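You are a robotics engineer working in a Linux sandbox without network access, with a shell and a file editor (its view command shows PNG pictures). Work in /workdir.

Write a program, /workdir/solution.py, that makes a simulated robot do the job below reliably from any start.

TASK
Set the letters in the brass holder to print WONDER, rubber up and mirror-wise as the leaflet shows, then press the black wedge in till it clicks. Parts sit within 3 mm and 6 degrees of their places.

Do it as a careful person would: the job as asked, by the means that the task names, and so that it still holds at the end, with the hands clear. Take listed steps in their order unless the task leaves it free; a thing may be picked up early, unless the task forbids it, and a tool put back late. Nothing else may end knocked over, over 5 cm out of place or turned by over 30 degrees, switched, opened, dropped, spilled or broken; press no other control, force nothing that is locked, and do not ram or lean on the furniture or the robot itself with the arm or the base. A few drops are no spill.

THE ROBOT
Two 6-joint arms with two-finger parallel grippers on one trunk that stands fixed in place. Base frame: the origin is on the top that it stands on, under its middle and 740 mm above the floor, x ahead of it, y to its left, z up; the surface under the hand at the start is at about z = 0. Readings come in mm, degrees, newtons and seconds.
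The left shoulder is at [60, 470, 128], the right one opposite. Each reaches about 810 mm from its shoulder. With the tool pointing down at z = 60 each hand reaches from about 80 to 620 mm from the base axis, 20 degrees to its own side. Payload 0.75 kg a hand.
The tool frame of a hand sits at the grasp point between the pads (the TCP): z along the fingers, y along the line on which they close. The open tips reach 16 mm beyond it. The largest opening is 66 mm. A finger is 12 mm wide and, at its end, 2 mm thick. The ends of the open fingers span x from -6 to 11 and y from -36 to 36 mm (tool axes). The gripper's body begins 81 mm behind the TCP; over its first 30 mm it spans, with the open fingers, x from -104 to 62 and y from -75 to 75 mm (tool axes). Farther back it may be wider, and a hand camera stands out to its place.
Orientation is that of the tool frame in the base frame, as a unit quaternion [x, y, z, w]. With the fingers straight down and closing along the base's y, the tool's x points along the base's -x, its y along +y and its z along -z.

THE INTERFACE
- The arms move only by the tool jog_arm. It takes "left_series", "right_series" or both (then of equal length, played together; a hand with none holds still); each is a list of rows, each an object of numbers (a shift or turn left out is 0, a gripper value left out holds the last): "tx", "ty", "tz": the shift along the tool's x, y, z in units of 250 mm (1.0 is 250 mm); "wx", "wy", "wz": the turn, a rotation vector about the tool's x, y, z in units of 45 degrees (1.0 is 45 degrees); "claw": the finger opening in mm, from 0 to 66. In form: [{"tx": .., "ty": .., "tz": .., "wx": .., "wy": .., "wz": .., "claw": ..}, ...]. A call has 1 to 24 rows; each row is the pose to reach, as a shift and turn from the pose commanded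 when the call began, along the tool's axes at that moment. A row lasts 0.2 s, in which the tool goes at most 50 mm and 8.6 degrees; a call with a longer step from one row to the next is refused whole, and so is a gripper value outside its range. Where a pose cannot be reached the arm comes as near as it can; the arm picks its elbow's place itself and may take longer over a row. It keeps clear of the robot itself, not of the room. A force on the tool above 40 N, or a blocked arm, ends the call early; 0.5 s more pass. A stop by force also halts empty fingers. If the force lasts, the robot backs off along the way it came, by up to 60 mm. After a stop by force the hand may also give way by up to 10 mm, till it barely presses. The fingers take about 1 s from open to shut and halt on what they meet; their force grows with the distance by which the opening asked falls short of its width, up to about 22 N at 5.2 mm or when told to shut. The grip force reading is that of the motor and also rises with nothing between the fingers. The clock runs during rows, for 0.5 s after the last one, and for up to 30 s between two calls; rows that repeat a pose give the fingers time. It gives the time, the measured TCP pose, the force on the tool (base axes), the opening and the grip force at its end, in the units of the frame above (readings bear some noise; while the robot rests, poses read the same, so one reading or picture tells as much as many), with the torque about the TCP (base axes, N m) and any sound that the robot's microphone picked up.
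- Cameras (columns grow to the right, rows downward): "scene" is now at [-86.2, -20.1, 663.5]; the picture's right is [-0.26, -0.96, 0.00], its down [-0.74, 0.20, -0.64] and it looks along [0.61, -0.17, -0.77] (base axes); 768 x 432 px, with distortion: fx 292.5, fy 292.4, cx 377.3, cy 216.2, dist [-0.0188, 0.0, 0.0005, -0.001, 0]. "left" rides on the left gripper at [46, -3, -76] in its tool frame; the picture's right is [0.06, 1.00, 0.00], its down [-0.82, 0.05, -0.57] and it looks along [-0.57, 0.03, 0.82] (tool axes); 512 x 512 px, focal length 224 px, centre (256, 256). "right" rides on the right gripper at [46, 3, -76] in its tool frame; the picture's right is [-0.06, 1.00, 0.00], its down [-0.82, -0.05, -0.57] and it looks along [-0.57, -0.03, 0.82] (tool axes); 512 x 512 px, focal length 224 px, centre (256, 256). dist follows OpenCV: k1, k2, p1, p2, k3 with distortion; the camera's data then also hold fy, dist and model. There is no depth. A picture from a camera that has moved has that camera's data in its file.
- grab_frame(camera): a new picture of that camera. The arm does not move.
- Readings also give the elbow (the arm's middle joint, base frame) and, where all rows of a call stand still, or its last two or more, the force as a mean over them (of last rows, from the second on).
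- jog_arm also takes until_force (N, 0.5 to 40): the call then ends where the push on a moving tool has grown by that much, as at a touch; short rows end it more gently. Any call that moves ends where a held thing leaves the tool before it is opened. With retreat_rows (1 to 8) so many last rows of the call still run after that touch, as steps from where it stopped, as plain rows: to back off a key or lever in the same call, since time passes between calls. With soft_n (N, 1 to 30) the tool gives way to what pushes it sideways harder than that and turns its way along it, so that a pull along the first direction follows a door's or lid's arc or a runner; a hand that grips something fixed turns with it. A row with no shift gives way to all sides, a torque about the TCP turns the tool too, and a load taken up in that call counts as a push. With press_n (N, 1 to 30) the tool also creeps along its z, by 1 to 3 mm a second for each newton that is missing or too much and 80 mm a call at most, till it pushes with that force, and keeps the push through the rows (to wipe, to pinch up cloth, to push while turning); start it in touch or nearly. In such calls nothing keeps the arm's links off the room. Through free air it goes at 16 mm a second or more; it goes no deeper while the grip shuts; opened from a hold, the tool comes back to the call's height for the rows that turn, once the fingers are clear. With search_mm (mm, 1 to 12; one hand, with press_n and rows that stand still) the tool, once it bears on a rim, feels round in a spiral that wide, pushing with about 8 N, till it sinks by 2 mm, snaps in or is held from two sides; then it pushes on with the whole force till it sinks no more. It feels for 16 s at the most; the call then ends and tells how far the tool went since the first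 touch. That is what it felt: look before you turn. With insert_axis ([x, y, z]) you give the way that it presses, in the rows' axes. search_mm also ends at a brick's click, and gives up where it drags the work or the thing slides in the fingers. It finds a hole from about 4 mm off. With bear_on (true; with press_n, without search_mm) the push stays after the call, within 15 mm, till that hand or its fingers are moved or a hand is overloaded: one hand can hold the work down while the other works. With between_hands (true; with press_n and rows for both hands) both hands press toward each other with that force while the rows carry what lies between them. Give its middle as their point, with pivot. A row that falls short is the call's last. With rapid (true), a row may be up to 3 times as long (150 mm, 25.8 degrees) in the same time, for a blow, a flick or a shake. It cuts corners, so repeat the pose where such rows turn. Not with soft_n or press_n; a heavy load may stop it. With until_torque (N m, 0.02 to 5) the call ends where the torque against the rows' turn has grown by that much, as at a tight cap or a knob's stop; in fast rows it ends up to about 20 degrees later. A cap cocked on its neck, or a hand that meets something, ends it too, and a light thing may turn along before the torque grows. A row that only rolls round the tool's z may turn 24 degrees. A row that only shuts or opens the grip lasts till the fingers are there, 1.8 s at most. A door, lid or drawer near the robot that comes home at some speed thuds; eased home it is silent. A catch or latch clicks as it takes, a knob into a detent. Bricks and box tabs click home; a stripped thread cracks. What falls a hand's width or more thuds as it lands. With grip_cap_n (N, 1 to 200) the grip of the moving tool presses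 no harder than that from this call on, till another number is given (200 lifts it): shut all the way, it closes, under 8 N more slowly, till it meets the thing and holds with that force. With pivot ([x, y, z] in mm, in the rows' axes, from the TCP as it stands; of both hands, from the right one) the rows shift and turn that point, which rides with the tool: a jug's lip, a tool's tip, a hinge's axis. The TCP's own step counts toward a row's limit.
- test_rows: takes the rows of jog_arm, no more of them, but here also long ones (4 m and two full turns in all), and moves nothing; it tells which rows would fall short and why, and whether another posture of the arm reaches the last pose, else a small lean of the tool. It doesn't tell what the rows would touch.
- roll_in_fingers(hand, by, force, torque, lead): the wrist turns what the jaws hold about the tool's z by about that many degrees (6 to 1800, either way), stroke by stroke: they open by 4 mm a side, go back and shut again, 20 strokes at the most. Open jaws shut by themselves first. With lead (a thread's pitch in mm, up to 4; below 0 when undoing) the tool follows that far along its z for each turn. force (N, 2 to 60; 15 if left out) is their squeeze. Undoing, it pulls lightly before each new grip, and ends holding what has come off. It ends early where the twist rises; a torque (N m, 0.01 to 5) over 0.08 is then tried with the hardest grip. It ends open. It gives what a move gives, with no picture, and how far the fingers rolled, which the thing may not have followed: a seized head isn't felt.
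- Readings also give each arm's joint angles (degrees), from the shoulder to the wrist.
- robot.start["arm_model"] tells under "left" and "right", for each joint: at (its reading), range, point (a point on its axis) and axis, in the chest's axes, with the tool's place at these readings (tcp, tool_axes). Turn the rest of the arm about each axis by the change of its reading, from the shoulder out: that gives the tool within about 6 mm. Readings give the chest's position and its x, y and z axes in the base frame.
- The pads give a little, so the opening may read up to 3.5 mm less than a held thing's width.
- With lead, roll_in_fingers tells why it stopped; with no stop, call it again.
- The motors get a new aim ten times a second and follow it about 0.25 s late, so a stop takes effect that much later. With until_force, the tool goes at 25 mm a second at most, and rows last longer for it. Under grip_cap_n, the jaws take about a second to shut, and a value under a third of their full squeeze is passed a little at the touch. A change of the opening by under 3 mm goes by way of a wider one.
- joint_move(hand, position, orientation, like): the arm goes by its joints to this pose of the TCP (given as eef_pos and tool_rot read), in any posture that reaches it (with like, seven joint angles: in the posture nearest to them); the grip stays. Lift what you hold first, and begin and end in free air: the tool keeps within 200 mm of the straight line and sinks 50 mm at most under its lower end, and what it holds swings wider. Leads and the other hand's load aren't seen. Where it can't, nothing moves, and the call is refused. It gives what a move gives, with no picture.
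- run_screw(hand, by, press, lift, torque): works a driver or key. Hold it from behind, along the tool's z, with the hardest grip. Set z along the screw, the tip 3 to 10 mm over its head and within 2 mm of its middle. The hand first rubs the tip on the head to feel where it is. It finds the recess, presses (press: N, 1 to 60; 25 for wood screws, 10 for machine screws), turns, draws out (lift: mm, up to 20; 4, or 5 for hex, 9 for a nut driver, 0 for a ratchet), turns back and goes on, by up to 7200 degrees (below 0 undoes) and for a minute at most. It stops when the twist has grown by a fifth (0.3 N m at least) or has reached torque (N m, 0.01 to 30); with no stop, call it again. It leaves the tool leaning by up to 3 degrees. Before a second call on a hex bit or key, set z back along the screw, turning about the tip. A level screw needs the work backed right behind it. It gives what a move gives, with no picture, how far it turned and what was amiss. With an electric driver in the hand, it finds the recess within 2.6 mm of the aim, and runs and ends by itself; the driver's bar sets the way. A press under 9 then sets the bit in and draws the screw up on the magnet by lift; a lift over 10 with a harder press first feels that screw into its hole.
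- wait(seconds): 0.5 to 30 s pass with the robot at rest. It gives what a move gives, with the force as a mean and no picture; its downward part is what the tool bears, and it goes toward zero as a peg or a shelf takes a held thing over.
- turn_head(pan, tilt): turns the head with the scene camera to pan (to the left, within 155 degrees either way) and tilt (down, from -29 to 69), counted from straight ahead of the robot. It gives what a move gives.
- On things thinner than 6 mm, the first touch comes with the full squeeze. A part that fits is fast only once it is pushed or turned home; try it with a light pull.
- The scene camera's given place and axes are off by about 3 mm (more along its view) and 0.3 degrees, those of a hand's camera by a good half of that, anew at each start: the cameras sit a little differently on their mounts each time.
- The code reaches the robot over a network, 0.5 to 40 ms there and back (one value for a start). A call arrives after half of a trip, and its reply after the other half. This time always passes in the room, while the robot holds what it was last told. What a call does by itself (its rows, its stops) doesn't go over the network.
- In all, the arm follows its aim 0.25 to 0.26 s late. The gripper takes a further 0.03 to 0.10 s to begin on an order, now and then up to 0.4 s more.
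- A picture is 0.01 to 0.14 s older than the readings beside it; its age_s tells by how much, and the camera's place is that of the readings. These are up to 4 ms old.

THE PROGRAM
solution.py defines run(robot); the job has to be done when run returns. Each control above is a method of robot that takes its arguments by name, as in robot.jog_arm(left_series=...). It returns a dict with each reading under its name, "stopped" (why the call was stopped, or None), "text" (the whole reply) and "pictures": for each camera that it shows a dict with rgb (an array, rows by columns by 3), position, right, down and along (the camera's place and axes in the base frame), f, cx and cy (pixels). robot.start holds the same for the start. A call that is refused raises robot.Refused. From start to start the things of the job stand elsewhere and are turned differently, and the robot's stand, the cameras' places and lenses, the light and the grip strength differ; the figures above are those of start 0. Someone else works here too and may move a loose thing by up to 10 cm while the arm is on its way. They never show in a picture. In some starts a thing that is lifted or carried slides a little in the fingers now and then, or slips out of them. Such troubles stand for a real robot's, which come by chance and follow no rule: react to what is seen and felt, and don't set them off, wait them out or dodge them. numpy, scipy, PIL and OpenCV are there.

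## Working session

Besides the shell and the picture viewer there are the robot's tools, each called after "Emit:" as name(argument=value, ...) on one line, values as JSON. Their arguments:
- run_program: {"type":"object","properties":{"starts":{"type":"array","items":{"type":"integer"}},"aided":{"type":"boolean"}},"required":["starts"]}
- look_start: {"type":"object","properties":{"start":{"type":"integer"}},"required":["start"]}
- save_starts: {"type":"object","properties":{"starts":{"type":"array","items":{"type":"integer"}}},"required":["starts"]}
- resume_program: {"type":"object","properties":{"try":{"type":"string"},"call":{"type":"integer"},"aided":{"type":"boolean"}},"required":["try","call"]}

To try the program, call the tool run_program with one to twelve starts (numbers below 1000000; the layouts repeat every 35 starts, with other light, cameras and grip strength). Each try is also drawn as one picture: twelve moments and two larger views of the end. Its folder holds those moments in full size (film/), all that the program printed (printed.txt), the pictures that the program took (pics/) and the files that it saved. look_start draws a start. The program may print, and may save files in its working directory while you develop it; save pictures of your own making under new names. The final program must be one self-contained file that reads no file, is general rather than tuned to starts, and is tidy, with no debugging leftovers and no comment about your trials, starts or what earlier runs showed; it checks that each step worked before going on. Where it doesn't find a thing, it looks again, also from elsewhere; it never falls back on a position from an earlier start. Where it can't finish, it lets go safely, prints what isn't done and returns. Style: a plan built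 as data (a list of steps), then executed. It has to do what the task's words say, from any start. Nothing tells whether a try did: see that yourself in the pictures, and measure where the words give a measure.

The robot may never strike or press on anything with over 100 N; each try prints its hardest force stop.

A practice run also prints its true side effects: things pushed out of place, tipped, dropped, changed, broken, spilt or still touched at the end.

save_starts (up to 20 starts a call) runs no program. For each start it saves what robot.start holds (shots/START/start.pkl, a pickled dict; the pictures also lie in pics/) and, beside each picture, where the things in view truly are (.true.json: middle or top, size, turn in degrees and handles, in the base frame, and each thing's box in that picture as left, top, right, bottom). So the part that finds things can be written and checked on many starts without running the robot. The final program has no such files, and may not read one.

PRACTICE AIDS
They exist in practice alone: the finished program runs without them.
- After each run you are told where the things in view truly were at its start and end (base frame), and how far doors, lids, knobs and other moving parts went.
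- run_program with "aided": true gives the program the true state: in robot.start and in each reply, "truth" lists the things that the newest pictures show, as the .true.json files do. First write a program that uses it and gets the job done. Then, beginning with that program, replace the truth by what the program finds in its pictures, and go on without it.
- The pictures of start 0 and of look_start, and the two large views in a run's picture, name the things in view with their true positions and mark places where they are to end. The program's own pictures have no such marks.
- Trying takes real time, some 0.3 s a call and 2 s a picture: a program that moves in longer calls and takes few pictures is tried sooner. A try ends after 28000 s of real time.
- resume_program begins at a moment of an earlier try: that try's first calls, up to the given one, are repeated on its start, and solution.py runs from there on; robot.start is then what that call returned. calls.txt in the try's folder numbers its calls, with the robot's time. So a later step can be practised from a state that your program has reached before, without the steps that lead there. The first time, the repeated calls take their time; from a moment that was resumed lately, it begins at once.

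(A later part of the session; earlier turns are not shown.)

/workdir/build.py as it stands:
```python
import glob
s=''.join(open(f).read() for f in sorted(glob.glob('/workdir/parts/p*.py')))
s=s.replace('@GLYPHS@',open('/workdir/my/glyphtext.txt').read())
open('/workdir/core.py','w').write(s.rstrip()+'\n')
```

```bash
cd /workdir; ls; wc -l parts/*; cat mk.sh
```

```text
__pycache__
an1.py
build.py
cal1.py
cal2.py
cal3.py
cal4.py
cal5.py
cal6.py
cal7.py
core.py
crop.py
dev.py
devlog.py
e1.py
e2.py
ed.py
exp1.py
g1.py
g2.py
g3.py
g4.py
g5.py
g6.py
harness.py
mk.sh
mont.py
my
off.py
parts
pic.py
pics
plan1.py
q1.py
q10.py
q11.py
q12.py
q13.py
q14.py
q15.py
q2.py
q3.py
q4.py
q5.py
q6.py
q7.py
q8.py
q9.py
r1.py
r2.py
r3.py
runs
shots
sm.py
solution.py
start0
t1.py
t2.py
t3.py
tab.py
topview.py
v1.py
v2.py
v3.py
v4.py
w1.py
w2.py
w3.py
w4.py
w5.py
w6.py
w7.py
w8.py
w9.py
  184 parts/p1.py
  371 parts/p2.py
  176 parts/p3.py
  482 parts/p4.py
  520 parts/p5.py
 1733 total
#!/bin/bash
# mk.sh [extra]: dev solution = core + harness (+ sabotage file)
cd /workdir && python3 build.py && cat core.py harness.py $1 > solution.py && python3 -c "import ast;ast.parse(open('solution.py').read())"
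```

```bash
cd /workdir; cat parts/p1*; cat parts/p2*
```

```text
"""Set the rubber letters of WONDER into the brass holder and lock them with the wedge.

Lengths are in mm, angles in degrees, poses are 4 x 4 matrices in the base frame.  A piece's own
frame has its origin under its foot, z up and x along the line of type.  The holder's x points to
the end that takes the wedge, so a piece that is set has the holder's axes.
"""
import itertools
from collections import namedtuple

import cv2
import numpy as np
from scipy.ndimage import gaussian_filter1d, maximum_filter
from scipy.spatial.transform import Rotation

# ------------------------------------------------------------------------------------- the things

WEDGE = "wedge"
ROW = ("R", "E", "D", "N", "O", "W", WEDGE)      # from the holder's plain end, as in the leaflet
LETTERS = ROW.index(WEDGE)
WIDTH = {"W": 27.0, "O": 21.6, "N": 19.7, "D": 18.0, "E": 14.9, "R": 16.2, "A": 23.0, "S": 13.6,
         WEDGE: 14.0}
TWO_WAY = ("O", "N", "S", WEDGE)                 # the same after half a turn
DEPTH = 22.0
WOOD_TOP, RUBBER_TOP, GLYPH_TOP = 26.8, 29.35, 31.0
WEDGE_TOP, WEDGE_TAPER, WEDGE_FOOT = 28.0, 8.0, 7.5
HOLDER_LENGTH, HOLDER_WIDTH, RIM, FLOOR = 154.0, 39.1, 23.0, 11.0
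CHANNEL_END, MARK = 66.7, 58.0                   # the dark mark on the floor is the wedge's place
GAP = 7.0                                        # between the row and a letter that is let down

GLYPH_ART = """
@GLYPHS@
"""
GLYPHS = {letter: np.array([[".-+#".index(c) / 3 for c in line.split()[i]]
                            for line in block.splitlines()], np.float32)
          for letters, block in zip(("WOND", "ERAS"), GLYPH_ART.strip().split("\n\n"))
          for i, letter in enumerate(letters)}


def row_end(count):
    """Where along the holder a closed-up row of so many pieces ends."""
    return -CHANNEL_END + sum(WIDTH[name] for name in ROW[:count])


def slot(name):
    """Where the middle of a piece belongs along the holder."""
    return row_end(ROW.index(name)) + WIDTH[name] / 2 + (name == WEDGE)


def most_slack(name):
    """How far a row that ends with this piece may stop short, and leave room for the next one."""
    return max(0.0, CHANNEL_END - row_end(ROW.index(name) + 2) - 2 * GAP)


class Trouble(Exception):
    """A step did not come out as it should."""


# ------------------------------------------------------------------------------------------ poses

def pose(position=(0, 0, 0), rotation=None):
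    matrix = np.eye(4)
    matrix[:3, 3] = position
    if rotation is not None:
        matrix[:3, :3] = rotation
    return matrix


def spin(vector):
    return Rotation.from_rotvec(vector, degrees=True).as_matrix()


def spin_of(rotation):
    return Rotation.from_matrix(rotation[:3, :3]).as_rotvec(degrees=True)


def shift(x=0.0, y=0.0, z=0.0):
    return pose((x, y, z))


def turn(x=0.0, y=0.0, z=0.0):
    return pose(rotation=spin((x, y, z)))


def upright(x, y, yaw, z=0.0):
    return shift(x, y, z) @ turn(z=yaw)


def inverse(matrix):
    return pose(-matrix[:3, :3].T @ matrix[:3, 3], matrix[:3, :3].T)


def carry(matrix, points):
    return np.asarray(points) @ matrix[:3, :3].T + matrix[:3, 3]


def yaw_of(matrix):
    return np.degrees(np.arctan2(matrix[1, 0], matrix[0, 0]))


def lean_of(matrix):
    return np.degrees(np.arccos(np.clip(matrix[2, 2], -1, 1)))


def righting(place, axis=2):
    """The least turn that brings a face of a block square to an axis: flat, for the vertical."""
    normal = place[:3, np.argmax(abs(place[axis, :3]))]
    sine = np.cross(normal * np.sign(normal[axis]), np.eye(3)[axis])
    return np.degrees(sine / np.sinc(np.arcsin(np.linalg.norm(sine)) / np.pi))


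def turned(place, vector, point):
    """A pose turned in the base frame about one of its own points."""
    pivot = pose(carry(place, point))
    return pivot @ turn(*vector) @ inverse(pivot) @ place


def angle_between(a, b):
    return np.linalg.norm(spin_of(inverse(a) @ b))


def nudges(place, xs, ys, yaws):
    """A pose shifted along its own level axes and turned about the vertical, in all these ways."""
    frame = upright(*place[:2, 3], yaw_of(place))
    grid = np.array(list(itertools.product(xs, ys, yaws)), float)
    moves = np.tile(np.eye(4), (len(grid), 1, 1))
    moves[:, :3, :3], moves[:, :2, 3] = spin(grid[:, 2:] * (0, 0, 1)), grid[:, :2]
    return frame @ moves @ inverse(frame) @ place


def wrap(angle, period=360):
    return (angle + period / 2) % period - period / 2


def apart(a, b):
    """Level distance between two poses."""
    return np.hypot(*(a[:2, 3] - b[:2, 3]))


def between(a, b, part):
    return pose(a[:3, 3] + part * (b[:3, 3] - a[:3, 3]),
                a[:3, :3] @ spin(part * spin_of(inverse(a) @ b)))


# ------------------------------------------------------------------------------------- kinematics

SIDE = {"left": 1, "right": -1}
SHOULDER = {hand: np.array([60.0, 470.0 * side, 128.0]) for hand, side in SIDE.items()}
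UPPER_ARM, FOREARM, HAND_LENGTH = np.array([59.55, 0.0, 300.0]), 300.0, 199.8
JOINT_RANGE = np.array([[-175, -104, 2, -175, -105, -175], [175, 70, 178, 175, 126, 175]])
FLANGE = np.array([[0.0, 0.0, 1.0], [0.0, 1.0, 0.0], [-1.0, 0.0, 0.0]])
DOWN = turn(y=180)                               # fingers down, the camera looking along +x
Chain = namedtuple("Chain", "tool axes points")


def forward(hand, joints):
    """The tool's pose, and each joint's axis and place.  Both arms count as the right one."""
    links = ((2, (0, 0, 0)), (1, UPPER_ARM), (1, (FOREARM, 0, 0)), (0, (0, 0, 0)),
             (1, (0, 0, 0)), (0, (HAND_LENGTH, 0, 0)))
    place, rotation, axes, points = SHOULDER[hand], np.eye(3), [], []
    for angle, (axis, link) in zip(np.subtract(joints, (0, 0, 90, 0, 0, 0)), links):
        axes.append(rotation[:, axis])
        points.append(place)
        rotation = rotation @ spin(np.eye(3)[axis] * angle)
        place = place + rotation @ link
    return Chain(pose(place, rotation @ FLANGE), np.array(axes), np.array(points))


def joints_for(hand, tool):
    """The joint angles for a tool pose; out of reach, those of the stretched arm."""
    wrist = tool[:3, 3] - HAND_LENGTH * tool[:3, 2] - SHOULDER[hand]
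    span, upper = np.linalg.norm(wrist), np.linalg.norm(UPPER_ARM)
    cosines = ((upper ** 2 + span ** 2 - FOREARM ** 2) / (2 * upper * span),
               (upper ** 2 + FOREARM ** 2 - span ** 2) / (2 * upper * FOREARM))
    at_shoulder, at_elbow = np.degrees(np.arccos(np.clip(cosines, -1, 1)))
    crook, swing, rise = np.degrees(np.arctan2((UPPER_ARM[0], wrist[1], wrist[2]),
                                               (UPPER_ARM[2], wrist[0], np.hypot(*wrist[:2]))))
    shoulder, elbow = 90 - rise - at_shoulder - crook, 180 - at_elbow + crook
    forearm = spin((0, 0, swing)) @ spin((0, shoulder + elbow - 90, 0))
    m = forearm.T @ tool[:3, :3] @ FLANGE.T
    wrist_joints = np.arctan2((m[1, 0], np.hypot(m[0, 1], m[0, 2]), m[0, 1]),
                              (-m[2, 0], m[0, 0], m[0, 2]))
    return np.r_[swing, shoulder, elbow, np.degrees(wrist_joints)]


# ----------------------------------------------------------------------------------------- vision

RED, YELLOW, DARK, GREY = range(4)               # what sets a thing off; GREY: lighter or darker
CHANNELS = np.array([[1, -1.4, 0.4], [0, 1, -1], [-1 / 3] * 3, [1 / 3] * 3], np.float32)
BLACK = 72                                       # darker than any shadow
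FINGER_OUTLINE = np.array([[15.3, 19.3, -20], [8.17, 0.48, 18.24], [-1.29, -0.22, 16.34],
                           [-14.5, 3.45, -20]])
Fit = namedtuple("Fit", "pose share count across")   # of the edge points met; across: not along x


class Solid:
    """Stacked rectangles (width, depth, z) of one colour; an open end adjoins another solid."""

    def __init__(self, channel, rings, bottom=True, top=True, seam=None, x=0.0):
        self.channel, self.seam = channel, seam
        self.corners = np.array([(x + sx * w / 2, sy * d / 2, z) for w, d, z in rings
                                 for sx, sy in ((1, -1), (1, 1), (-1, 1), (-1, -1))])
        last = len(self.corners) - 4
        self.faces = [(r + i, r + (i + 1) % 4, r + 4 + (i + 1) % 4, r + 4 + i)
                      for r in range(0, last, 4) for i in range(4)]
        self.faces += [(3, 2, 1, 0)] * bottom + [tuple(range(last, last + 4))] * top
        a, b, c = (self.corners[[face[i] for face in self.faces]] for i in range(3))
        self.normals = np.cross(b - a, c - b)
        self.offsets = (self.normals * a).sum(1)

    def outline(self, eye):
        """The edges round the faces that an eye sees, running one way; if grey, also those between."""
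        edges = {(face[i], face[(i + 1) % 4]) for i in range(4)
                 for face in itertools.compress(self.faces, self.normals @ eye > self.offsets)}
        return [(self.corners[i], self.corners[j], self.channel) for i, j in sorted(edges)
                if ((j, i) not in edges or self.channel == GREY and i < j)
                and not self.corners[i, 2] == self.corners[j, 2] == self.seam]


class Shape:
    def __init__(self, *solids):
        self.solids = solids
        self.corners = np.vstack([solid.corners for solid in solids])
        self.middle = (self.corners.min(0) + self.corners.max(0)) / 2

    def outline(self, eye):
        return [edge for solid in self.solids for edge in solid.outline(eye)]

    def resting(self, rotation, x, y, z=0.0):
        """Its pose when it rests at height z, turned so, with its middle over x, y."""
        middle, lowest = carry(rotation, self.middle), carry(rotation, self.corners)[:, 2].min()
        return shift(x - middle[0], y - middle[1], z - lowest) @ rotation


class FilledHolder(Shape):
    """The holder and the rubber of its letters, with or without the ends of the row."""

    def __init__(self, count, slack, row_ends):
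        length, self.row_ends = row_end(count) + CHANNEL_END, row_ends
        rings = [(length, DEPTH, FLOOR + z) for z in (WOOD_TOP, RUBBER_TOP)]
        rubber = Solid(RED, rings, x=slack + length / 2 - CHANNEL_END)
        super().__init__(*HOLDER.solids, *[rubber] * (count > 0))

    def outline(self, eye):
        """The holder's end faces mirror the table, so only their upper edges count."""
        return [(a, b, channel) for a, b, channel in super().outline(eye)
                if a[0] != b[0] or (self.row_ends if channel == RED else a[2] == b[2] == RIM)]


class Fingers:
    """The outline of both fingers in the tool's frame."""
    middle = np.zeros(3)

    def __init__(self, opening):
        one = FINGER_OUTLINE + (0, opening / 2, 0)
        self.sides = one, one * (1, -1, 1)

    def outline(self, _eye):
        return [(a, b, DARK) for line in (self.sides[0], self.sides[1][::-1])
                for a, b in zip(line, line[1:])]


def stamp_shape(width):
    return Shape(Solid(YELLOW, [(width, DEPTH, 0), (width, DEPTH, WOOD_TOP)], top=False,
                       seam=WOOD_TOP),
                 Solid(RED, [(width, DEPTH, WOOD_TOP), (width, DEPTH, RUBBER_TOP)], bottom=False))


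SHAPES = {letter: stamp_shape(WIDTH[letter]) for letter in GLYPHS}
TOPS = {letter: Shape(shape.solids[-1]) for letter, shape in SHAPES.items()}
WEDGE_RINGS = [(WEDGE_FOOT, DEPTH, 0), *((WIDTH[WEDGE], DEPTH, z) for z in (WEDGE_TAPER, WEDGE_TOP))]
SHAPES[WEDGE] = Shape(Solid(DARK, WEDGE_RINGS))
TOPS[WEDGE] = Shape(Solid(GREY, WEDGE_RINGS, seam=WEDGE_TAPER))      # for before other dark things
HOLDER = Shape(Solid(YELLOW, [(HOLDER_LENGTH, HOLDER_WIDTH, 1),
                              (HOLDER_LENGTH, HOLDER_WIDTH, RIM)]))


def remap(image, pixels):
    grid = np.float32(pixels).reshape(len(pixels), -1, 2)
    values = cv2.remap(image, grid, None, cv2.INTER_LINEAR, borderMode=cv2.BORDER_REPLICATE)
    return values.reshape(pixels.shape[:-1] + image.shape[2:])


def likeness(a, b):
    a, b = a - a.mean(), b - b.mean()
    return float((a * b).sum() / (np.linalg.norm(a) * np.linalg.norm(b) + 1e-9))


def spread_of(place, tilt):
    """How far a guess at a resting piece may be off, about and along its own axes."""
    up = abs(place[2, :3])
    return np.r_[tilt + (6 - tilt) * up, 4 + up]


def weight_of(fit):
    return fit.share * np.sqrt(fit.count)


def lying(name, point, rests):
    """The poses of a piece that rests in one of these ways at a point, turned anyhow."""
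    return [SHAPES[name].resting(turn(z=yaw) @ rest, *point[:2])
            for rest in rests for yaw in range(0, 180 if abs(rest[2, 2]) > 0.5 else 360, 12)]


def camera_pose(picture):
    axes = np.array([picture["right"], picture["down"], picture["along"]]).T
    return pose(picture["position"], Rotation.from_matrix(axes).as_matrix())


class View:
    """A picture, balanced so that the table is a middle grey, and its camera's pose."""

    def __init__(self, picture, camera):
        self.camera = camera
        self.focal = np.array([picture["f"], picture.get("fy", picture["f"])])
        self.centre = np.array([picture["cx"], picture["cy"]]) - 0.5
        rgb = np.float32(picture["rgb"])
        if "dist" in picture:
            lens = np.eye(3)
            lens[[0, 1], [0, 1]], lens[:2, 2] = self.focal, self.centre
            rgb = cv2.undistort(rgb, lens, np.array(picture["dist"], float))
        lit = rgb[::4, ::4].reshape(-1, 3)
        lit = lit[lit.min(1) > 0.55 * np.percentile(lit.min(1), 85)]
        tint = np.median(lit / lit.mean(1, keepdims=True), 0)
        self.rgb = np.float32(rgb * 140 / (tint * np.median(lit.mean(1))))
        self.channels = self.rgb @ CHANNELS.T
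        soft = cv2.GaussianBlur(self.channels, (0, 0), 0.8)
        self.grey = soft[..., GREY]
        self.redness = soft[..., RED] / (self.grey + 20)
        self.yellowness = soft[..., YELLOW] / (self.grey + 20)
        self.warmth = self.redness + 1.4 * self.yellowness
        darkness = 0.5 - self.grey / 280
        self.tints = np.clip(np.dstack([self.redness, self.yellowness, darkness, darkness]), 0, 0.5)
        self.blind = np.ones(rgb.shape[:2], np.uint8)
        self.blind[5:-5, 5:-5] = 0

    def project(self, points):
        local = carry(inverse(self.camera), points)
        return self.focal * local[..., :2] / np.maximum(local[..., 2:], 5) + self.centre

    def drop(self, pixels, z):
        """The points at height z that these pixels show."""
        flat = (np.asarray(pixels, float) - self.centre) / self.focal
        rays = np.concatenate([flat, np.ones_like(flat[..., :1])], -1) @ self.camera[:3, :3].T
        eye = self.camera[:3, 3]
        return eye + rays * (z - eye[2]) / np.minimum(rays[..., 2:], -1e-3)

    def cover(self, mask, points, margin=4):
        """Paint the outline of a convex thing into a mask."""
        hull = cv2.convexHull(np.int32(np.clip(self.project(points), -4000, 4000)))
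        cv2.fillConvexPoly(mask, hull, 1)
        if margin:
            cv2.polylines(mask, [hull], True, 1, 2 * margin)
        return mask

    def hide_fingers(self, tool, opening):
        for side in Fingers(opening).sides:
            outer, tip, heel, inner = self.project(carry(tool, side))
            away = np.sign(outer[0] - tip[0]) * 600
            edge = np.int32([outer + (away, -70), outer, tip, heel, heel + 8 * (inner - heel),
                             outer + (away, 600)])
            cv2.fillPoly(self.blind, [edge], 1)
            cv2.polylines(self.blind, [edge], True, 1, 7)
        self.blind[470:] = 1

    def hidden(self, pixels, blind=None):
        blind = self.blind if blind is None else blind
        pixels = np.int32(np.clip(pixels + 0.5, 0, np.array(blind.shape[::-1]) - 1))
        return blind[pixels[..., 1], pixels[..., 0]] > 0

    def sample(self, image, points):
        return remap(image, self.project(points))

    def edge_points(self, shape, place, blind, spacing=5):
        """Points along the outline in view: in the shape's frame, their direction and channel."""
        found = [np.zeros((0, 7))]
        for a, b, channel in shape.outline(carry(inverse(place), self.camera[:3, 3])):
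            part = np.linspace(0, 1, 60)
            pixels = self.project(carry(place, a + np.outer(part, b - a)))
            run = np.r_[0, np.cumsum(np.minimum(np.hypot(*np.diff(pixels, axis=0).T), 30))]
            count = int((run[-1] - 4) / spacing)
            if count > 0:
                part = np.interp(2 + (np.arange(count) + 0.5) * (run[-1] - 4) / count, run, part)
                way = np.r_[(b - a) / np.linalg.norm(b - a), channel]
                found.append(np.c_[a + np.outer(part, b - a), np.tile(way, (count, 1))])
        found = np.vstack(found)
        found = found[~self.hidden(self.project(carry(place, found[:, :3])), blind)]
        return found[:, :3], found[:, 3:6], np.int32(found[:, 6])

    def find_edges(self, place, points, ways, channels, reach, on_brass):
        """Seek each edge across its line, where its channel falls off toward the outside."""
        pixels = self.project(carry(place, points))
        along = self.project(carry(place, points + 0.1 * ways)) - pixels
        along /= np.linalg.norm(along, axis=1, keepdims=True) + 1e-9
        outward = along[:, ::-1] * (-1, 1)
        steps = np.arange(-reach - 2, reach + 2.01, 0.25)
        grid = (pixels[:, None, None] + steps[:, None, None] * outward[:, None, None]
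                + np.arange(-2, 3)[:, None] * along[:, None, None])
        index = np.arange(len(points))
        profile = remap(self.channels, grid).mean(2)[index, :, channels]
        fall = -4 * gaussian_filter1d(profile, 2.4, axis=1, order=1)[:, 7:-7]
        either_way = (channels == GREY) | on_brass & (channels == YELLOW)
        fall[either_way] = abs(fall[either_way])
        steps, middle = steps[8:-8], fall[:, 1:-1]
        peaks = np.where((middle > fall[:, :-2]) & (middle >= fall[:, 2:]), middle, 0)
        best = np.argmax(peaks * np.exp(-0.5 * (steps / reach) ** 2), 1)
        a, b, c = (fall[index, best + i] for i in range(3))
        offset = steps[best] + 0.125 * (a - c) / np.minimum(a - 2 * b + c, -1e-6)
        clear = peaks[index, best] > np.where(channels >= DARK, 7, 3)
        return pixels + np.where(clear, offset, 0)[:, None] * outward, outward, clear

    def fit(self, shape, guess, spread, reaches=(6, 4, 3, 2, 2), blind=None, on_brass=False):
        """Lay a shape's outline on the picture's edges.

        spread tells how far the guess may be off: turns about, then shifts along its own axes.
        """
        def moved(change):
            rotation = spin(change[:3])
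            return guess @ pose(shape.middle + change[3:] - rotation @ shape.middle, rotation)

        change, firmness = np.zeros(6), np.diag(np.power(spread, -2.0))
        for reach in reaches:
            points, ways, channels = self.edge_points(shape, moved(change), blind)
            if len(points) < 4:
                return Fit(guess, 0.0, 0, 0)
            edges, outward, clear = self.find_edges(moved(change), points, ways, channels, reach,
                                                    on_brass)

            def misses(change):
                return ((self.project(carry(moved(change), points)) - edges) * outward).sum(1)

            slopes = np.array([misses(change + 0.01 * step) - misses(change - 0.01 * step)
                               for step in np.eye(6)]).T / 0.02
            for scale in (reach / 2, reach / 3, reach / 4):
                miss = misses(change)
                weighed = slopes.T * clear / (1 + (miss / scale) ** 2) ** 2 / (0.2 * reach) ** 2
                change = change - np.linalg.solve(weighed @ slopes + firmness,
                                                  weighed @ miss + firmness @ change)
        met = clear & (abs(misses(change)) < 1.0)
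        return Fit(moved(change), met.mean(), met.sum(), met[abs(ways[:, 0]) < 0.5].sum())

    def contrasts(self, shape, places, blind, gap):
        """For poses round the middle one, how sharply a shape's colours lie inside its outline."""
        guess = places[len(places) // 2]
        points, ways, channels = self.edge_points(shape, guess, np.zeros_like(self.blind), 7)
        if not len(points):
            return np.zeros(len(places))
        ends = np.einsum("nij,kpj->knpi", places[:, :3, :3], np.array([points, points + ways]))
        pixels, ahead = self.project(ends + places[:, None, :3, 3])
        outward = (ahead - pixels)[..., ::-1] * (-1, 1)
        outward *= gap / (np.linalg.norm(outward, axis=-1, keepdims=True) + 1e-9)
        seen = ~self.hidden(pixels, blind)
        step = remap(self.tints, pixels - outward) - remap(self.tints, pixels + outward)
        step = step[:, np.arange(len(points)), channels]
        step = np.where(channels == GREY, abs(step), step)
        return (step * seen).sum(1) / (seen.sum(1) + 0.15 * len(points))

    def best_outline(self, shape, places, blind=None, gap=2.5):
        """Of poses round the middle one, that which suits the picture best."""
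        distance = np.linalg.norm(places[:, :3, 3] - places[len(places) // 2, :3, 3], axis=1)
        return places[np.argmax((self.contrasts(shape, places, blind, gap) + 1e-6) * (400 - distance))]

    def blobs(self, mask, least):
        """The pixels of each connected patch of a mask."""
        count, labels, stats, _ = cv2.connectedComponentsWithStats(np.uint8(mask))
        return [np.argwhere(labels[y:y + h, x:x + w] == i)[:, ::-1] + (x, y)
                for i, (x, y, w, h, area) in enumerate(stats) if i and area >= least]

    def cluttered(self):
        """The blind pixels, and those of dark things much larger than the wedge."""
        radius = self.focal[0] * 32 / self.camera[2, 3]
        core = cv2.distanceTransform(np.uint8(self.grey < BLACK + 9), cv2.DIST_L2, 5) > radius
        return self.blind | (cv2.distanceTransform(np.uint8(~core), cv2.DIST_L2, 5) < radius + 3)

    def things(self, where, least):
        """The patches of wood and rubber, and the small black patches beside them."""
        brass = cv2.erode(np.uint8(self.yellowness > 0.5), np.ones((3, 3)))
        where = where & (cv2.dilate(brass, np.ones((9, 9))) == 0)
        warm, taken = self.blobs(where & (self.warmth > 0.25), least), self.cluttered()
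        for pixels in warm:
            self.cover(taken, self.drop(pixels, 0), 3)
        thin = np.ones((1 + 2 * int(self.focal[0] * 3 / self.camera[2, 3]),) * 2)
        black = np.uint8(where & (taken == 0) & (self.grey < BLACK))
        return warm, self.blobs(cv2.morphologyEx(black, cv2.MORPH_OPEN, thin), least)

    def ground(self):
        """The point of the table behind each pixel."""
        return self.drop(np.moveaxis(np.indices(self.grey.shape)[::-1], 0, -1), 0)

    def shows(self, point, radius=0.0):
        """Whether what lies round a point is in the clear, and seen from steeply above."""
        ray = self.camera[:3, 3] - point
        around = point + radius * np.array([[1, 0, 0], [0, 1, 0], [-1, 0, 0], [0, -1, 0]])
        return np.hypot(*ray[:2]) < 1.1 * ray[2] and not self.hidden(self.project(around)).any()

    def face(self, place, width, z=GLYPH_TOP - 0.3):
        """The ink on a stamp's top, laid out like the glyphs."""
        ticks = (np.arange(14) - 6.5) / 16
        points = np.stack(np.broadcast_arrays(ticks * width, -ticks[:, None] * DEPTH, z), -1)
        return -self.sample(self.rgb, carry(place, points))[..., 0]

    def reads(self, letter, place):
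        return likeness(self.face(place, WIDTH[letter]), GLYPHS[letter])

    def label(self, letter, place):
        """How much better index letters show on the y sides of a stamp than on its x sides."""
        eye, marks = carry(inverse(place), self.camera[:3, 3]), 0.0
        for axis, sign in ((1, 1), (0, -1)):
            half = (WIDTH[letter], DEPTH)[axis] / 2
            slant = (abs(eye[axis]) - half) / np.linalg.norm(eye)
            if slant > 0.15:
                points = np.zeros((15, 15, 3))
                points[..., axis] = np.sign(eye[axis]) * half
                points[..., 1 - axis] = np.linspace(-5, 5, 15)
                points[..., 2] = np.linspace(9, 22, 15)[:, None]
                wood = self.sample(self.grey, carry(place, points))
                marks += sign * (wood.std(1).mean() / wood.mean() - 0.04)
        return marks

    def rubber_tops(self, z):
        """Guesses at the pose of each red top: (pose, extent along x, extent along y)."""
        red = cv2.morphologyEx(np.uint8(self.redness > 0.26), cv2.MORPH_CLOSE, np.ones((5, 5)))
        for pixels in self.blobs(red, 60):
            points = self.drop(pixels, z + RUBBER_TOP - 0.6)
            (x, y), (a, b), yaw = cv2.minAreaRect(np.float32(points[:, :2]))
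            if 10 < min(a, b) and max(a, b) < 38 and self.hidden(pixels).mean() < 0.15:
                yield upright(x, y, yaw, z), a, b

    def read_stamp(self, top, a, b, tilt):
        """Which letter a red top shows: (letter, fit), or None."""
        guesses = []
        for quarter, letter in itertools.product(range(4), GLYPHS):
            if quarter < 2 or letter not in TWO_WAY:
                place, (along, across) = top @ turn(z=90 * quarter), ((a, b), (b, a))[quarter % 2]
                misfit = abs(np.log(along / across * DEPTH / WIDTH[letter]))
                guesses.append((self.reads(letter, place) - misfit, letter, place))
        results = []
        for _, letter, place in sorted(guesses, key=lambda guess: -guess[0])[:4]:
            fit = self.fit(SHAPES[letter], place, spread_of(place, tilt), (4, 3, 2, 2))
            match = self.reads(letter, fit.pose)
            if match > 0.68 and fit.share > 0.55:
                hint = np.clip(self.label(letter, fit.pose), -0.05, 0.05) * (letter == "O")
                results.append((match + 0.2 * fit.share + hint, letter, fit))
        return max(results, key=lambda result: result[0])[1:] if results else None

    def make_out(self, shape, guesses, tilt, least, span=13.5):
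        """The fit of a shape near one of these poses, if it meets the least share; else None."""
        blind, ticks, peaks = self.cluttered(), np.arange(-span, span + 1, 1.5), []
        for guess in guesses:
            places = nudges(guess, ticks, ticks, [0])
            scores = self.contrasts(shape, places, blind, 2)
            best = scores == maximum_filter(scores.reshape(len(ticks), -1), 5).ravel()
            peaks += zip(scores[best], places[best])
        fit = max((self.fit(shape, place, spread_of(place, tilt), (4, 3, 2, 2), blind)
                   for _, place in sorted(peaks, key=lambda peak: -peak[0])[:10]), key=weight_of)
        return fit if fit.share > least and fit.count > 6 else None
```

```bash
cd /workdir; cat parts/p3*; cat harness.py
```

```text
# ---------------------------------------------------------------------------------------- the arm

NEARLY = np.array([0.12, 0.7, 0.2, 0, 0, 0])


class Arm:
    """One arm.  Poses given to it are true ones; it allows for its joints' offsets and friction."""

    def __init__(self, robot, hand, sounds):
        self.robot, self.hand, self.sounds, self.reply = robot, hand, sounds, robot.start
        self.command = self.reading()
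        self.mount = inverse(self.reading()) @ camera_pose(robot.start["pictures"][hand])
        self.mount_error = np.eye(4)
        self.offsets, self.doubt = np.zeros(6), np.eye(6) * 3.0 ** 2
        self.bias, self.adrift = np.zeros(6), True

    def value(self, name):
        return self.reply[f"{self.hand}_{name}"]

    def reading(self):
        return pose(self.value("eef_pos"), Rotation.from_quat(self.value("tool_rot")).as_matrix())

    def axes(self, tool):
        return forward(self.hand, joints_for(self.hand, tool)).axes

    def to_true(self, tool, sign=1):
        return pose(tool[:3, 3], spin(sign * self.offsets @ self.axes(tool)) @ tool[:3, :3])

    def to_read(self, tool):
        near = self.to_true(tool, -1)
        return pose(tool[:3, 3], spin(-self.offsets @ self.axes(near)) @ tool[:3, :3])

    def tool(self):
        return self.to_true(self.reading())

    def learn(self, view, error, spread):
        """Refine the joints' offsets from the turn by which a view is off, and right the view."""
        axes = self.axes(view.reading).T
        self.doubt += np.eye(6) * 0.15 ** 2
        gain = self.doubt @ axes.T @ np.linalg.inv(axes @ self.doubt @ axes.T + spread)
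        self.offsets = self.offsets + gain @ error
        self.doubt -= gain @ axes @ self.doubt
        before = view.tool
        self.place(view)
        return view.tool @ inverse(before)

    def tilt_doubt(self):
        axes = self.axes(self.reading()).T[:2]
        return max(0.5, np.sqrt(np.trace(axes @ self.doubt @ axes.T) / 2))

    def place(self, view):
        view.tool = self.to_true(view.reading)
        view.camera = view.tool @ self.mount_error @ self.mount

    def look(self):
        picture = self.robot.grab_frame(camera=self.hand)["pictures"][self.hand]
        view = View(picture, np.eye(4))
        view.reading = camera_pose(picture) @ inverse(self.mount)
        self.place(view)
        view.hide_fingers(view.tool, self.value("grip_width"))
        return view

    def calibrate(self):
        """Find from the fingers' outline where the camera sits on the hand."""
        view, fingers = self.look(), Fingers(self.value("grip_width"))
        view.blind[:] = 0
        fits = [view.fit(fingers, view.tool @ shift(z=z), (0.05, 0.05, 0.05, 3, 3, 4),
                         (14, 10, 6, 6, 4, 3, 2, 2)) for z in (0, -3, 3)]
        fit = max(fits, key=lambda fit: fit.share)
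        if fit.share > 0.7:
            self.mount_error = inverse(fit.pose) @ view.tool @ self.mount_error
        return fit.share > 0.7

    def rows(self, commands, claw=None):
        """The arguments that give commanded poses to the robot, one to a row."""
        rows = []
        for change in inverse(self.command) @ commands:
            numbers = np.r_[change[:3, 3] / 250, spin_of(change) / 45]
            rows.append(dict(zip(("tx", "ty", "tz", "wx", "wy", "wz"), map(float, numbers))))
            if claw is not None:
                rows[-1]["claw"] = float(claw)
        return {f"{self.hand}_series": rows}

    def can_take(self, tool, margin=5):
        """Whether the robot lets the hand come this close to the arm's own foot."""
        inward = (SHOULDER[self.hand] - carry(tool, [(0, 0, 0), (0, 0, -110)]))[:, :2]
        distance = np.linalg.norm(inward, axis=1)
        if distance.min() > 190:
            return True
        closer = shift(*margin * inward[0] / distance[0]) @ self.to_read(tool)
        return "no clear posture" not in self.robot.test_rows(**self.rows([closer]))["text"]

    def send(self, commands, claw=None, step=40):
        """Go through commanded poses in rows of at most this step; tells whether all were met."""
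        stops = []
        for a, b in zip([self.command, *commands], commands):
            count = 1 + int(max(np.linalg.norm((b - a)[:3, 3]) / step, angle_between(a, b) / 7.6))
            stops += [between(a, b, (i + 1) / count) for i in range(count)]
        for batch in np.array_split(stops, -(-len(stops) // 22)):
            self.reply = self.robot.jog_arm(**self.rows(batch, claw))
            self.command = batch[-1]
            self.sounds.append(str(self.reply.get("heard") or ""))
            if self.reply["stopped"]:
                self.command, self.adrift = self.reading(), True
                raise Trouble(self.reply["stopped"])
            if "out of reach" in self.reply["text"]:
                self.command, self.adrift = self.lead(self.joints(), 0), True
                return False
        return True

    def grip(self, opening):
        self.send([self.command] * 2, opening)

    def aim(self, goal, now):
        """The joint angles for a goal; a heavy joint that is nearly there stays where it is."""
        goal, free = self.to_read(goal), np.ones(6, bool)
        wanted, weight = joints_for(self.hand, goal), np.array([1, 1, 1, 0.7, 0.7, 2.0])
        for group in ([1], [0, 2]):
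            free[group] = abs(wanted - now)[group] > NEARLY[group]
            wanted[~free] = now[~free]
            chain = forward(self.hand, wanted)
            levers = np.radians(np.cross(chain.axes, chain.tool[:3, 3] - chain.points))
            miss = np.r_[goal[:3, 3] - chain.tool[:3, 3], spin_of(goal @ inverse(chain.tool))]
            wanted[free] += np.linalg.lstsq((np.c_[levers, chain.axes][free] * weight).T,
                                            miss * weight, rcond=None)[0]
        return wanted, np.sign(wanted - now) * (abs(wanted - now) > 0.1)

    def lead(self, joints, ways):
        """The command that takes the joints to these angles against their friction."""
        points = forward(self.hand, joints).points - SHOULDER[self.hand]
        elbow, wrist = points[[2, 4]] @ spin((0, 0, joints[0]))[:, 0]
        load = (0.8 * elbow + 1.5 * wrist) / 1000
        sag = np.array([0, -1.22 * load, -0.42, 0, 0, 0])
        friction = np.array([0.14, 1.02 * load, 0.43, 0.18, 0.15, 0.22])
        return forward(self.hand, joints + sag + ways * friction + self.bias).tool

    def joints(self):
        return joints_for(self.hand, self.reading())

    def glide(self, goal, *before):
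        """Go to a goal through free air, and note how far the joints stay behind."""
        wanted, ways = self.aim(goal, self.joints())
        commands = [self.lead(*self.aim(tool, self.joints())) for tool in before]
        commands += [self.lead(wanted, ways)] * 2 + [self.lead(wanted, 0)]
        if self.send(commands, step=12):
            self.bias += 0.5 * np.clip(wanted - self.joints(), -0.6, 0.6) * (1, 0, 1, 1, 1, 1)

    def settle(self, goal, within, tries):
        """Glide to a goal again and again till the tool is there; gives the distance left."""
        for _ in range(tries):
            off = inverse(goal) @ self.tool()
            if max(np.linalg.norm(off[:3, 3]), *abs(spin_of(off)) / (1.2, 1.2, 0.6)) < within:
                break
            self.glide(goal)
        return np.linalg.norm((goal - self.tool())[:3, 3])

    def push(self, *goals):
        """Go slowly through goals that may lie beyond what the tool meets."""
        commands, now = [], self.joints()
        for goal in goals:
            now, ways = self.aim(goal, now)
            commands.append(self.lead(now, ways))
        self.send(commands, step=2)

    def follow(self, tools, claw=None):
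        """Sweep through poses that lie close together."""
        self.bias[:] = 0
        commands = [self.lead(joints_for(self.hand, self.to_read(tool)), 0) for tool in tools]
        if not self.send(commands, claw):
            raise Trouble(f"the {self.hand} arm falls short")
        if self.adrift:                          # at first, or after a call cut short, the command is unknown
            self.reply = self.robot.joint_move(
                hand=self.hand, position=self.command[:3, 3].tolist(),
                orientation=Rotation.from_matrix(self.command[:3, :3]).as_quat().tolist(),
                like=self.value("joint angles"))
            self.adrift = False


# ======================= DEV HARNESS =======================
import os, sys, pickle, time, traceback
np.set_printoptions(suppress=True, precision=1, linewidth=200)
NAMES={c:f'letter {c.lower()} stamp' for c in 'WONDERAS'}; NAMES['wedge']='locking wedge'; NAMES['holder']='brass letter holder'
class Logged:
    def __init__(s,r): s.r=r; s.start=r.start; s.Refused=r.Refused; s.log=[]; s.n=0; s.last=r.start; s.truth={}; s.hook=None; s.take(r.start)
    def take(s,out):
        for t in out.get('truth') or []: s.truth[t['name']]=t
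    def __getattr__(s,name):
        def f(**k):
            if s.hook: s.hook(name,k)
            out=getattr(s.r,name)(**k); s.n+=1
            if name=='grab_frame': say('  pic',max(os.listdir('pics'),key=lambda f:int(f.split('_')[0])) if os.path.isdir('pics') else '') if 0 else None
            if 'clock' in out: s.last=out
            if name=='grab_frame': s.take(out)
            if name!='test_rows' and 'short' in out['text']: say('SHORT',[l for l in out['text'].splitlines() if 'short' in l])
            if 'leant' in out['text']: say('LEANT',[l for l in out['text'].splitlines() if 'leant' in l])
            if out.get('heard'): say('HEARD',out['heard'],out.get('right_force'),out.get('left_force'))
            if out.get('stopped'): say('STOP',out['stopped'])
            s.log.append((s.n,name,k,{a:b for a,b in out.items() if a!='pictures'})); return out
        return f
R=None; OUT=None; DEPTHS=[0]
def say(*a): print('%3d %5.0f'%(R.n,R.last['clock']),' '*DEPTHS[0],*a,file=OUT,flush=True)
def tpose(name):
    t=R.truth.get(NAMES[name]); return t and upright(*t['centre'][:2],t['yaw'],t['foot_top_z'][0])
def trel(name):
    h,p=tpose('holder'),tpose(name)
    if h is None or p is None: return ''
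    return 'TRUE %s dxyz %s yaw %.0f tilt %s'%(name,carry(inverse(h),p[:3,3])-(slot(name),0,0),wrap(yaw_of(p)-yaw_of(h),180 if name in TWO_WAY else 360),R.truth[NAMES[name]]['tilt'])
def desc(m): return '%s %s'%(m[:3,3],spin_of(m))
def trace(cls,name,after=None,before=None):
    f=getattr(cls,name)
    def g(s,*a,**k):
        if before: say(name,before(s,*a,**k))
        DEPTHS[0]+=bool(before)
        try: r=f(s,*a,**k)
        except Trouble as t:
            if before: say('!!',name,t)
            raise
        finally: DEPTHS[0]-=bool(before)
        if after: say(name,'->',after(s,r,*a,**k))
        return r
    setattr(cls,name,g); return g
def pieces(j): return ' '.join('%s(%d,%d,%d%s)'%(n,p[0,3],p[1,3],yaw_of(p),',L%d'%lean_of(p) if lean_of(p)>5 else '') for n,p in j.room.pieces.items())+' strangers '+str([tuple(np.int32(s[:2]).tolist()) for s in j.room.strangers()])
def rel(j): 
    if not j.held: return desc(j.room.holder)
    m=inverse(j.room.holder)@j.arm.tool()@inverse(j.hold); return 'piece %s %s'%(m[:3,3]-(slot(j.held),0,0),spin_of(m))
def install():
    trace(Job,'pick',before=lambda j,n:n,after=lambda j,r,n:'%s %s w %.1f direct %d hold %s'%(j.held,j.arm.hand,j.arm.value('grip_width'),j.direct,j.held and '%s pitch %.0f'%(j.hold[:3,3],pitch_of(j.hold))))
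    trace(Job,'put_down',before=lambda j:j.held,after=lambda j,r:pieces(j))
    trace(Job,'insert',before=lambda j,s:'%s cost %.1f slack %.0f entry %.0f'%(j.held,s.cost,s.end-slot(j.held),s.entry-slot(j.held)))
    trace(Job,'survey',after=lambda j,r:pieces(j)+' H '+desc(j.room.holder))
    trace(Job,'study',after=lambda j,r:pieces(j)+' off '+str(j.arm.offsets))
    trace(Job,'sight_piece',after=lambda j,r,v,n,g:desc(r)+' true '+(desc(tpose(n)) if tpose(n) is not None else ''))
    trace(Job,'sight_holder',after=lambda j,r,*a:rel(j)+' '+(trel(j.held) if j.held else ''))
    trace(Job,'check_row',after=lambda j,r:'slack %.1f '%j.room.slack+trel(j.room.row[-1]))
    trace(Job,'recover',before=lambda j:'')
    f=View.fit
    def fit(s,shape,guess,spread,*a,**k):
        r=f(s,shape,guess,spread,*a,**k); c=sys._getframe(1).f_code.co_name
        if c in('sight_holder','sight_piece') and r.share<0.8 or c=='make_out' and r.share>0.6 and shape is not SHAPES[WEDGE]: say('  fit',c,'%.2f n%d a%d'%r[1:],desc(inverse(guess)@r.pose))
        return r
    View.fit=fit
    def recorded(name):
        f=getattr(Job,name)
        def g(s,v,*a,**k):
            r=s.room; REC.append((R.n,name,a,k,dict(camera=v.camera,tool=v.tool,held=s.held,hold=s.hold,holder=r.holder,row=list(r.row),slack=r.slack,tilt=s.arm.tilt_doubt())))
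            return f(s,v,*a,**k)
        setattr(Job,name,g)
    for n in ('sight_hold','sight_holder','sight_piece'): recorded(n)
    sh=Job.sight_hold
    def sight_hold(s,v,**k):
        h=s.hold; ok=sh(s,v,**k); d=h@inverse(s.hold)
        if not ok: say('  HOLD UNSURE',k)
        if np.linalg.norm(d[:3,3])>1.5 or angle_between(h,s.hold)>2: say('  SLID',desc(d),k)
        return ok
    Job.sight_hold=sight_hold
    p=Arm.push
    def push(s,*goals):
        try: p(s,*goals)
        finally:
            j=JOB[0]; say('  push',rel(j) if j.held else (inverse(j.room.holder)@s.tool())[:3,3],'F',j.room.holder[:3,:3].T@s.value('force'),'w',s.value('grip_width'))
    Arm.push=push
    st=Arm.settle
    def settle(s,goal,within,tries):
        n=R.n; d=st(s,goal,within,tries)
        if d>within: say('  settle left %.1f of %.1f after %d'%(d,within,R.n-n))
        return d
    Arm.settle=settle
    ro=Room.route
    def route(s,hand,goal,opening):
        t=ro(s,hand,goal,opening); b=s.balls(); c=[s.clearance(hand,x,opening,b) for x in t[:-1]]
        if min(c)<min(0,c[0],c[-1])-2: say('  TIGHT route %.0f ends %.0f %.0f'%(min(c),c[0],c[-1]))
        return t
    Room.route=route
    i=Job.__init__
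    def init(s,r): i(s,r); JOB.append(s)
    Job.__init__=init
JOB=[]; REC=[]
_run=run
def run(robot):
    global R,OUT
    R=Logged(robot); OUT=open('res.txt','w'); install()
    if 'sabotage' in globals(): sabotage(R)
    t=time.process_time()
    try: _run(R)
    finally:
        pickle.dump((R.start,R.log),open('log.pkl','wb')); pickle.dump(REC,open('rec.pkl','wb'))
        print('calls',R.n,'clock',R.last['clock'],'cpu %.0f'%(time.process_time()-t))
```

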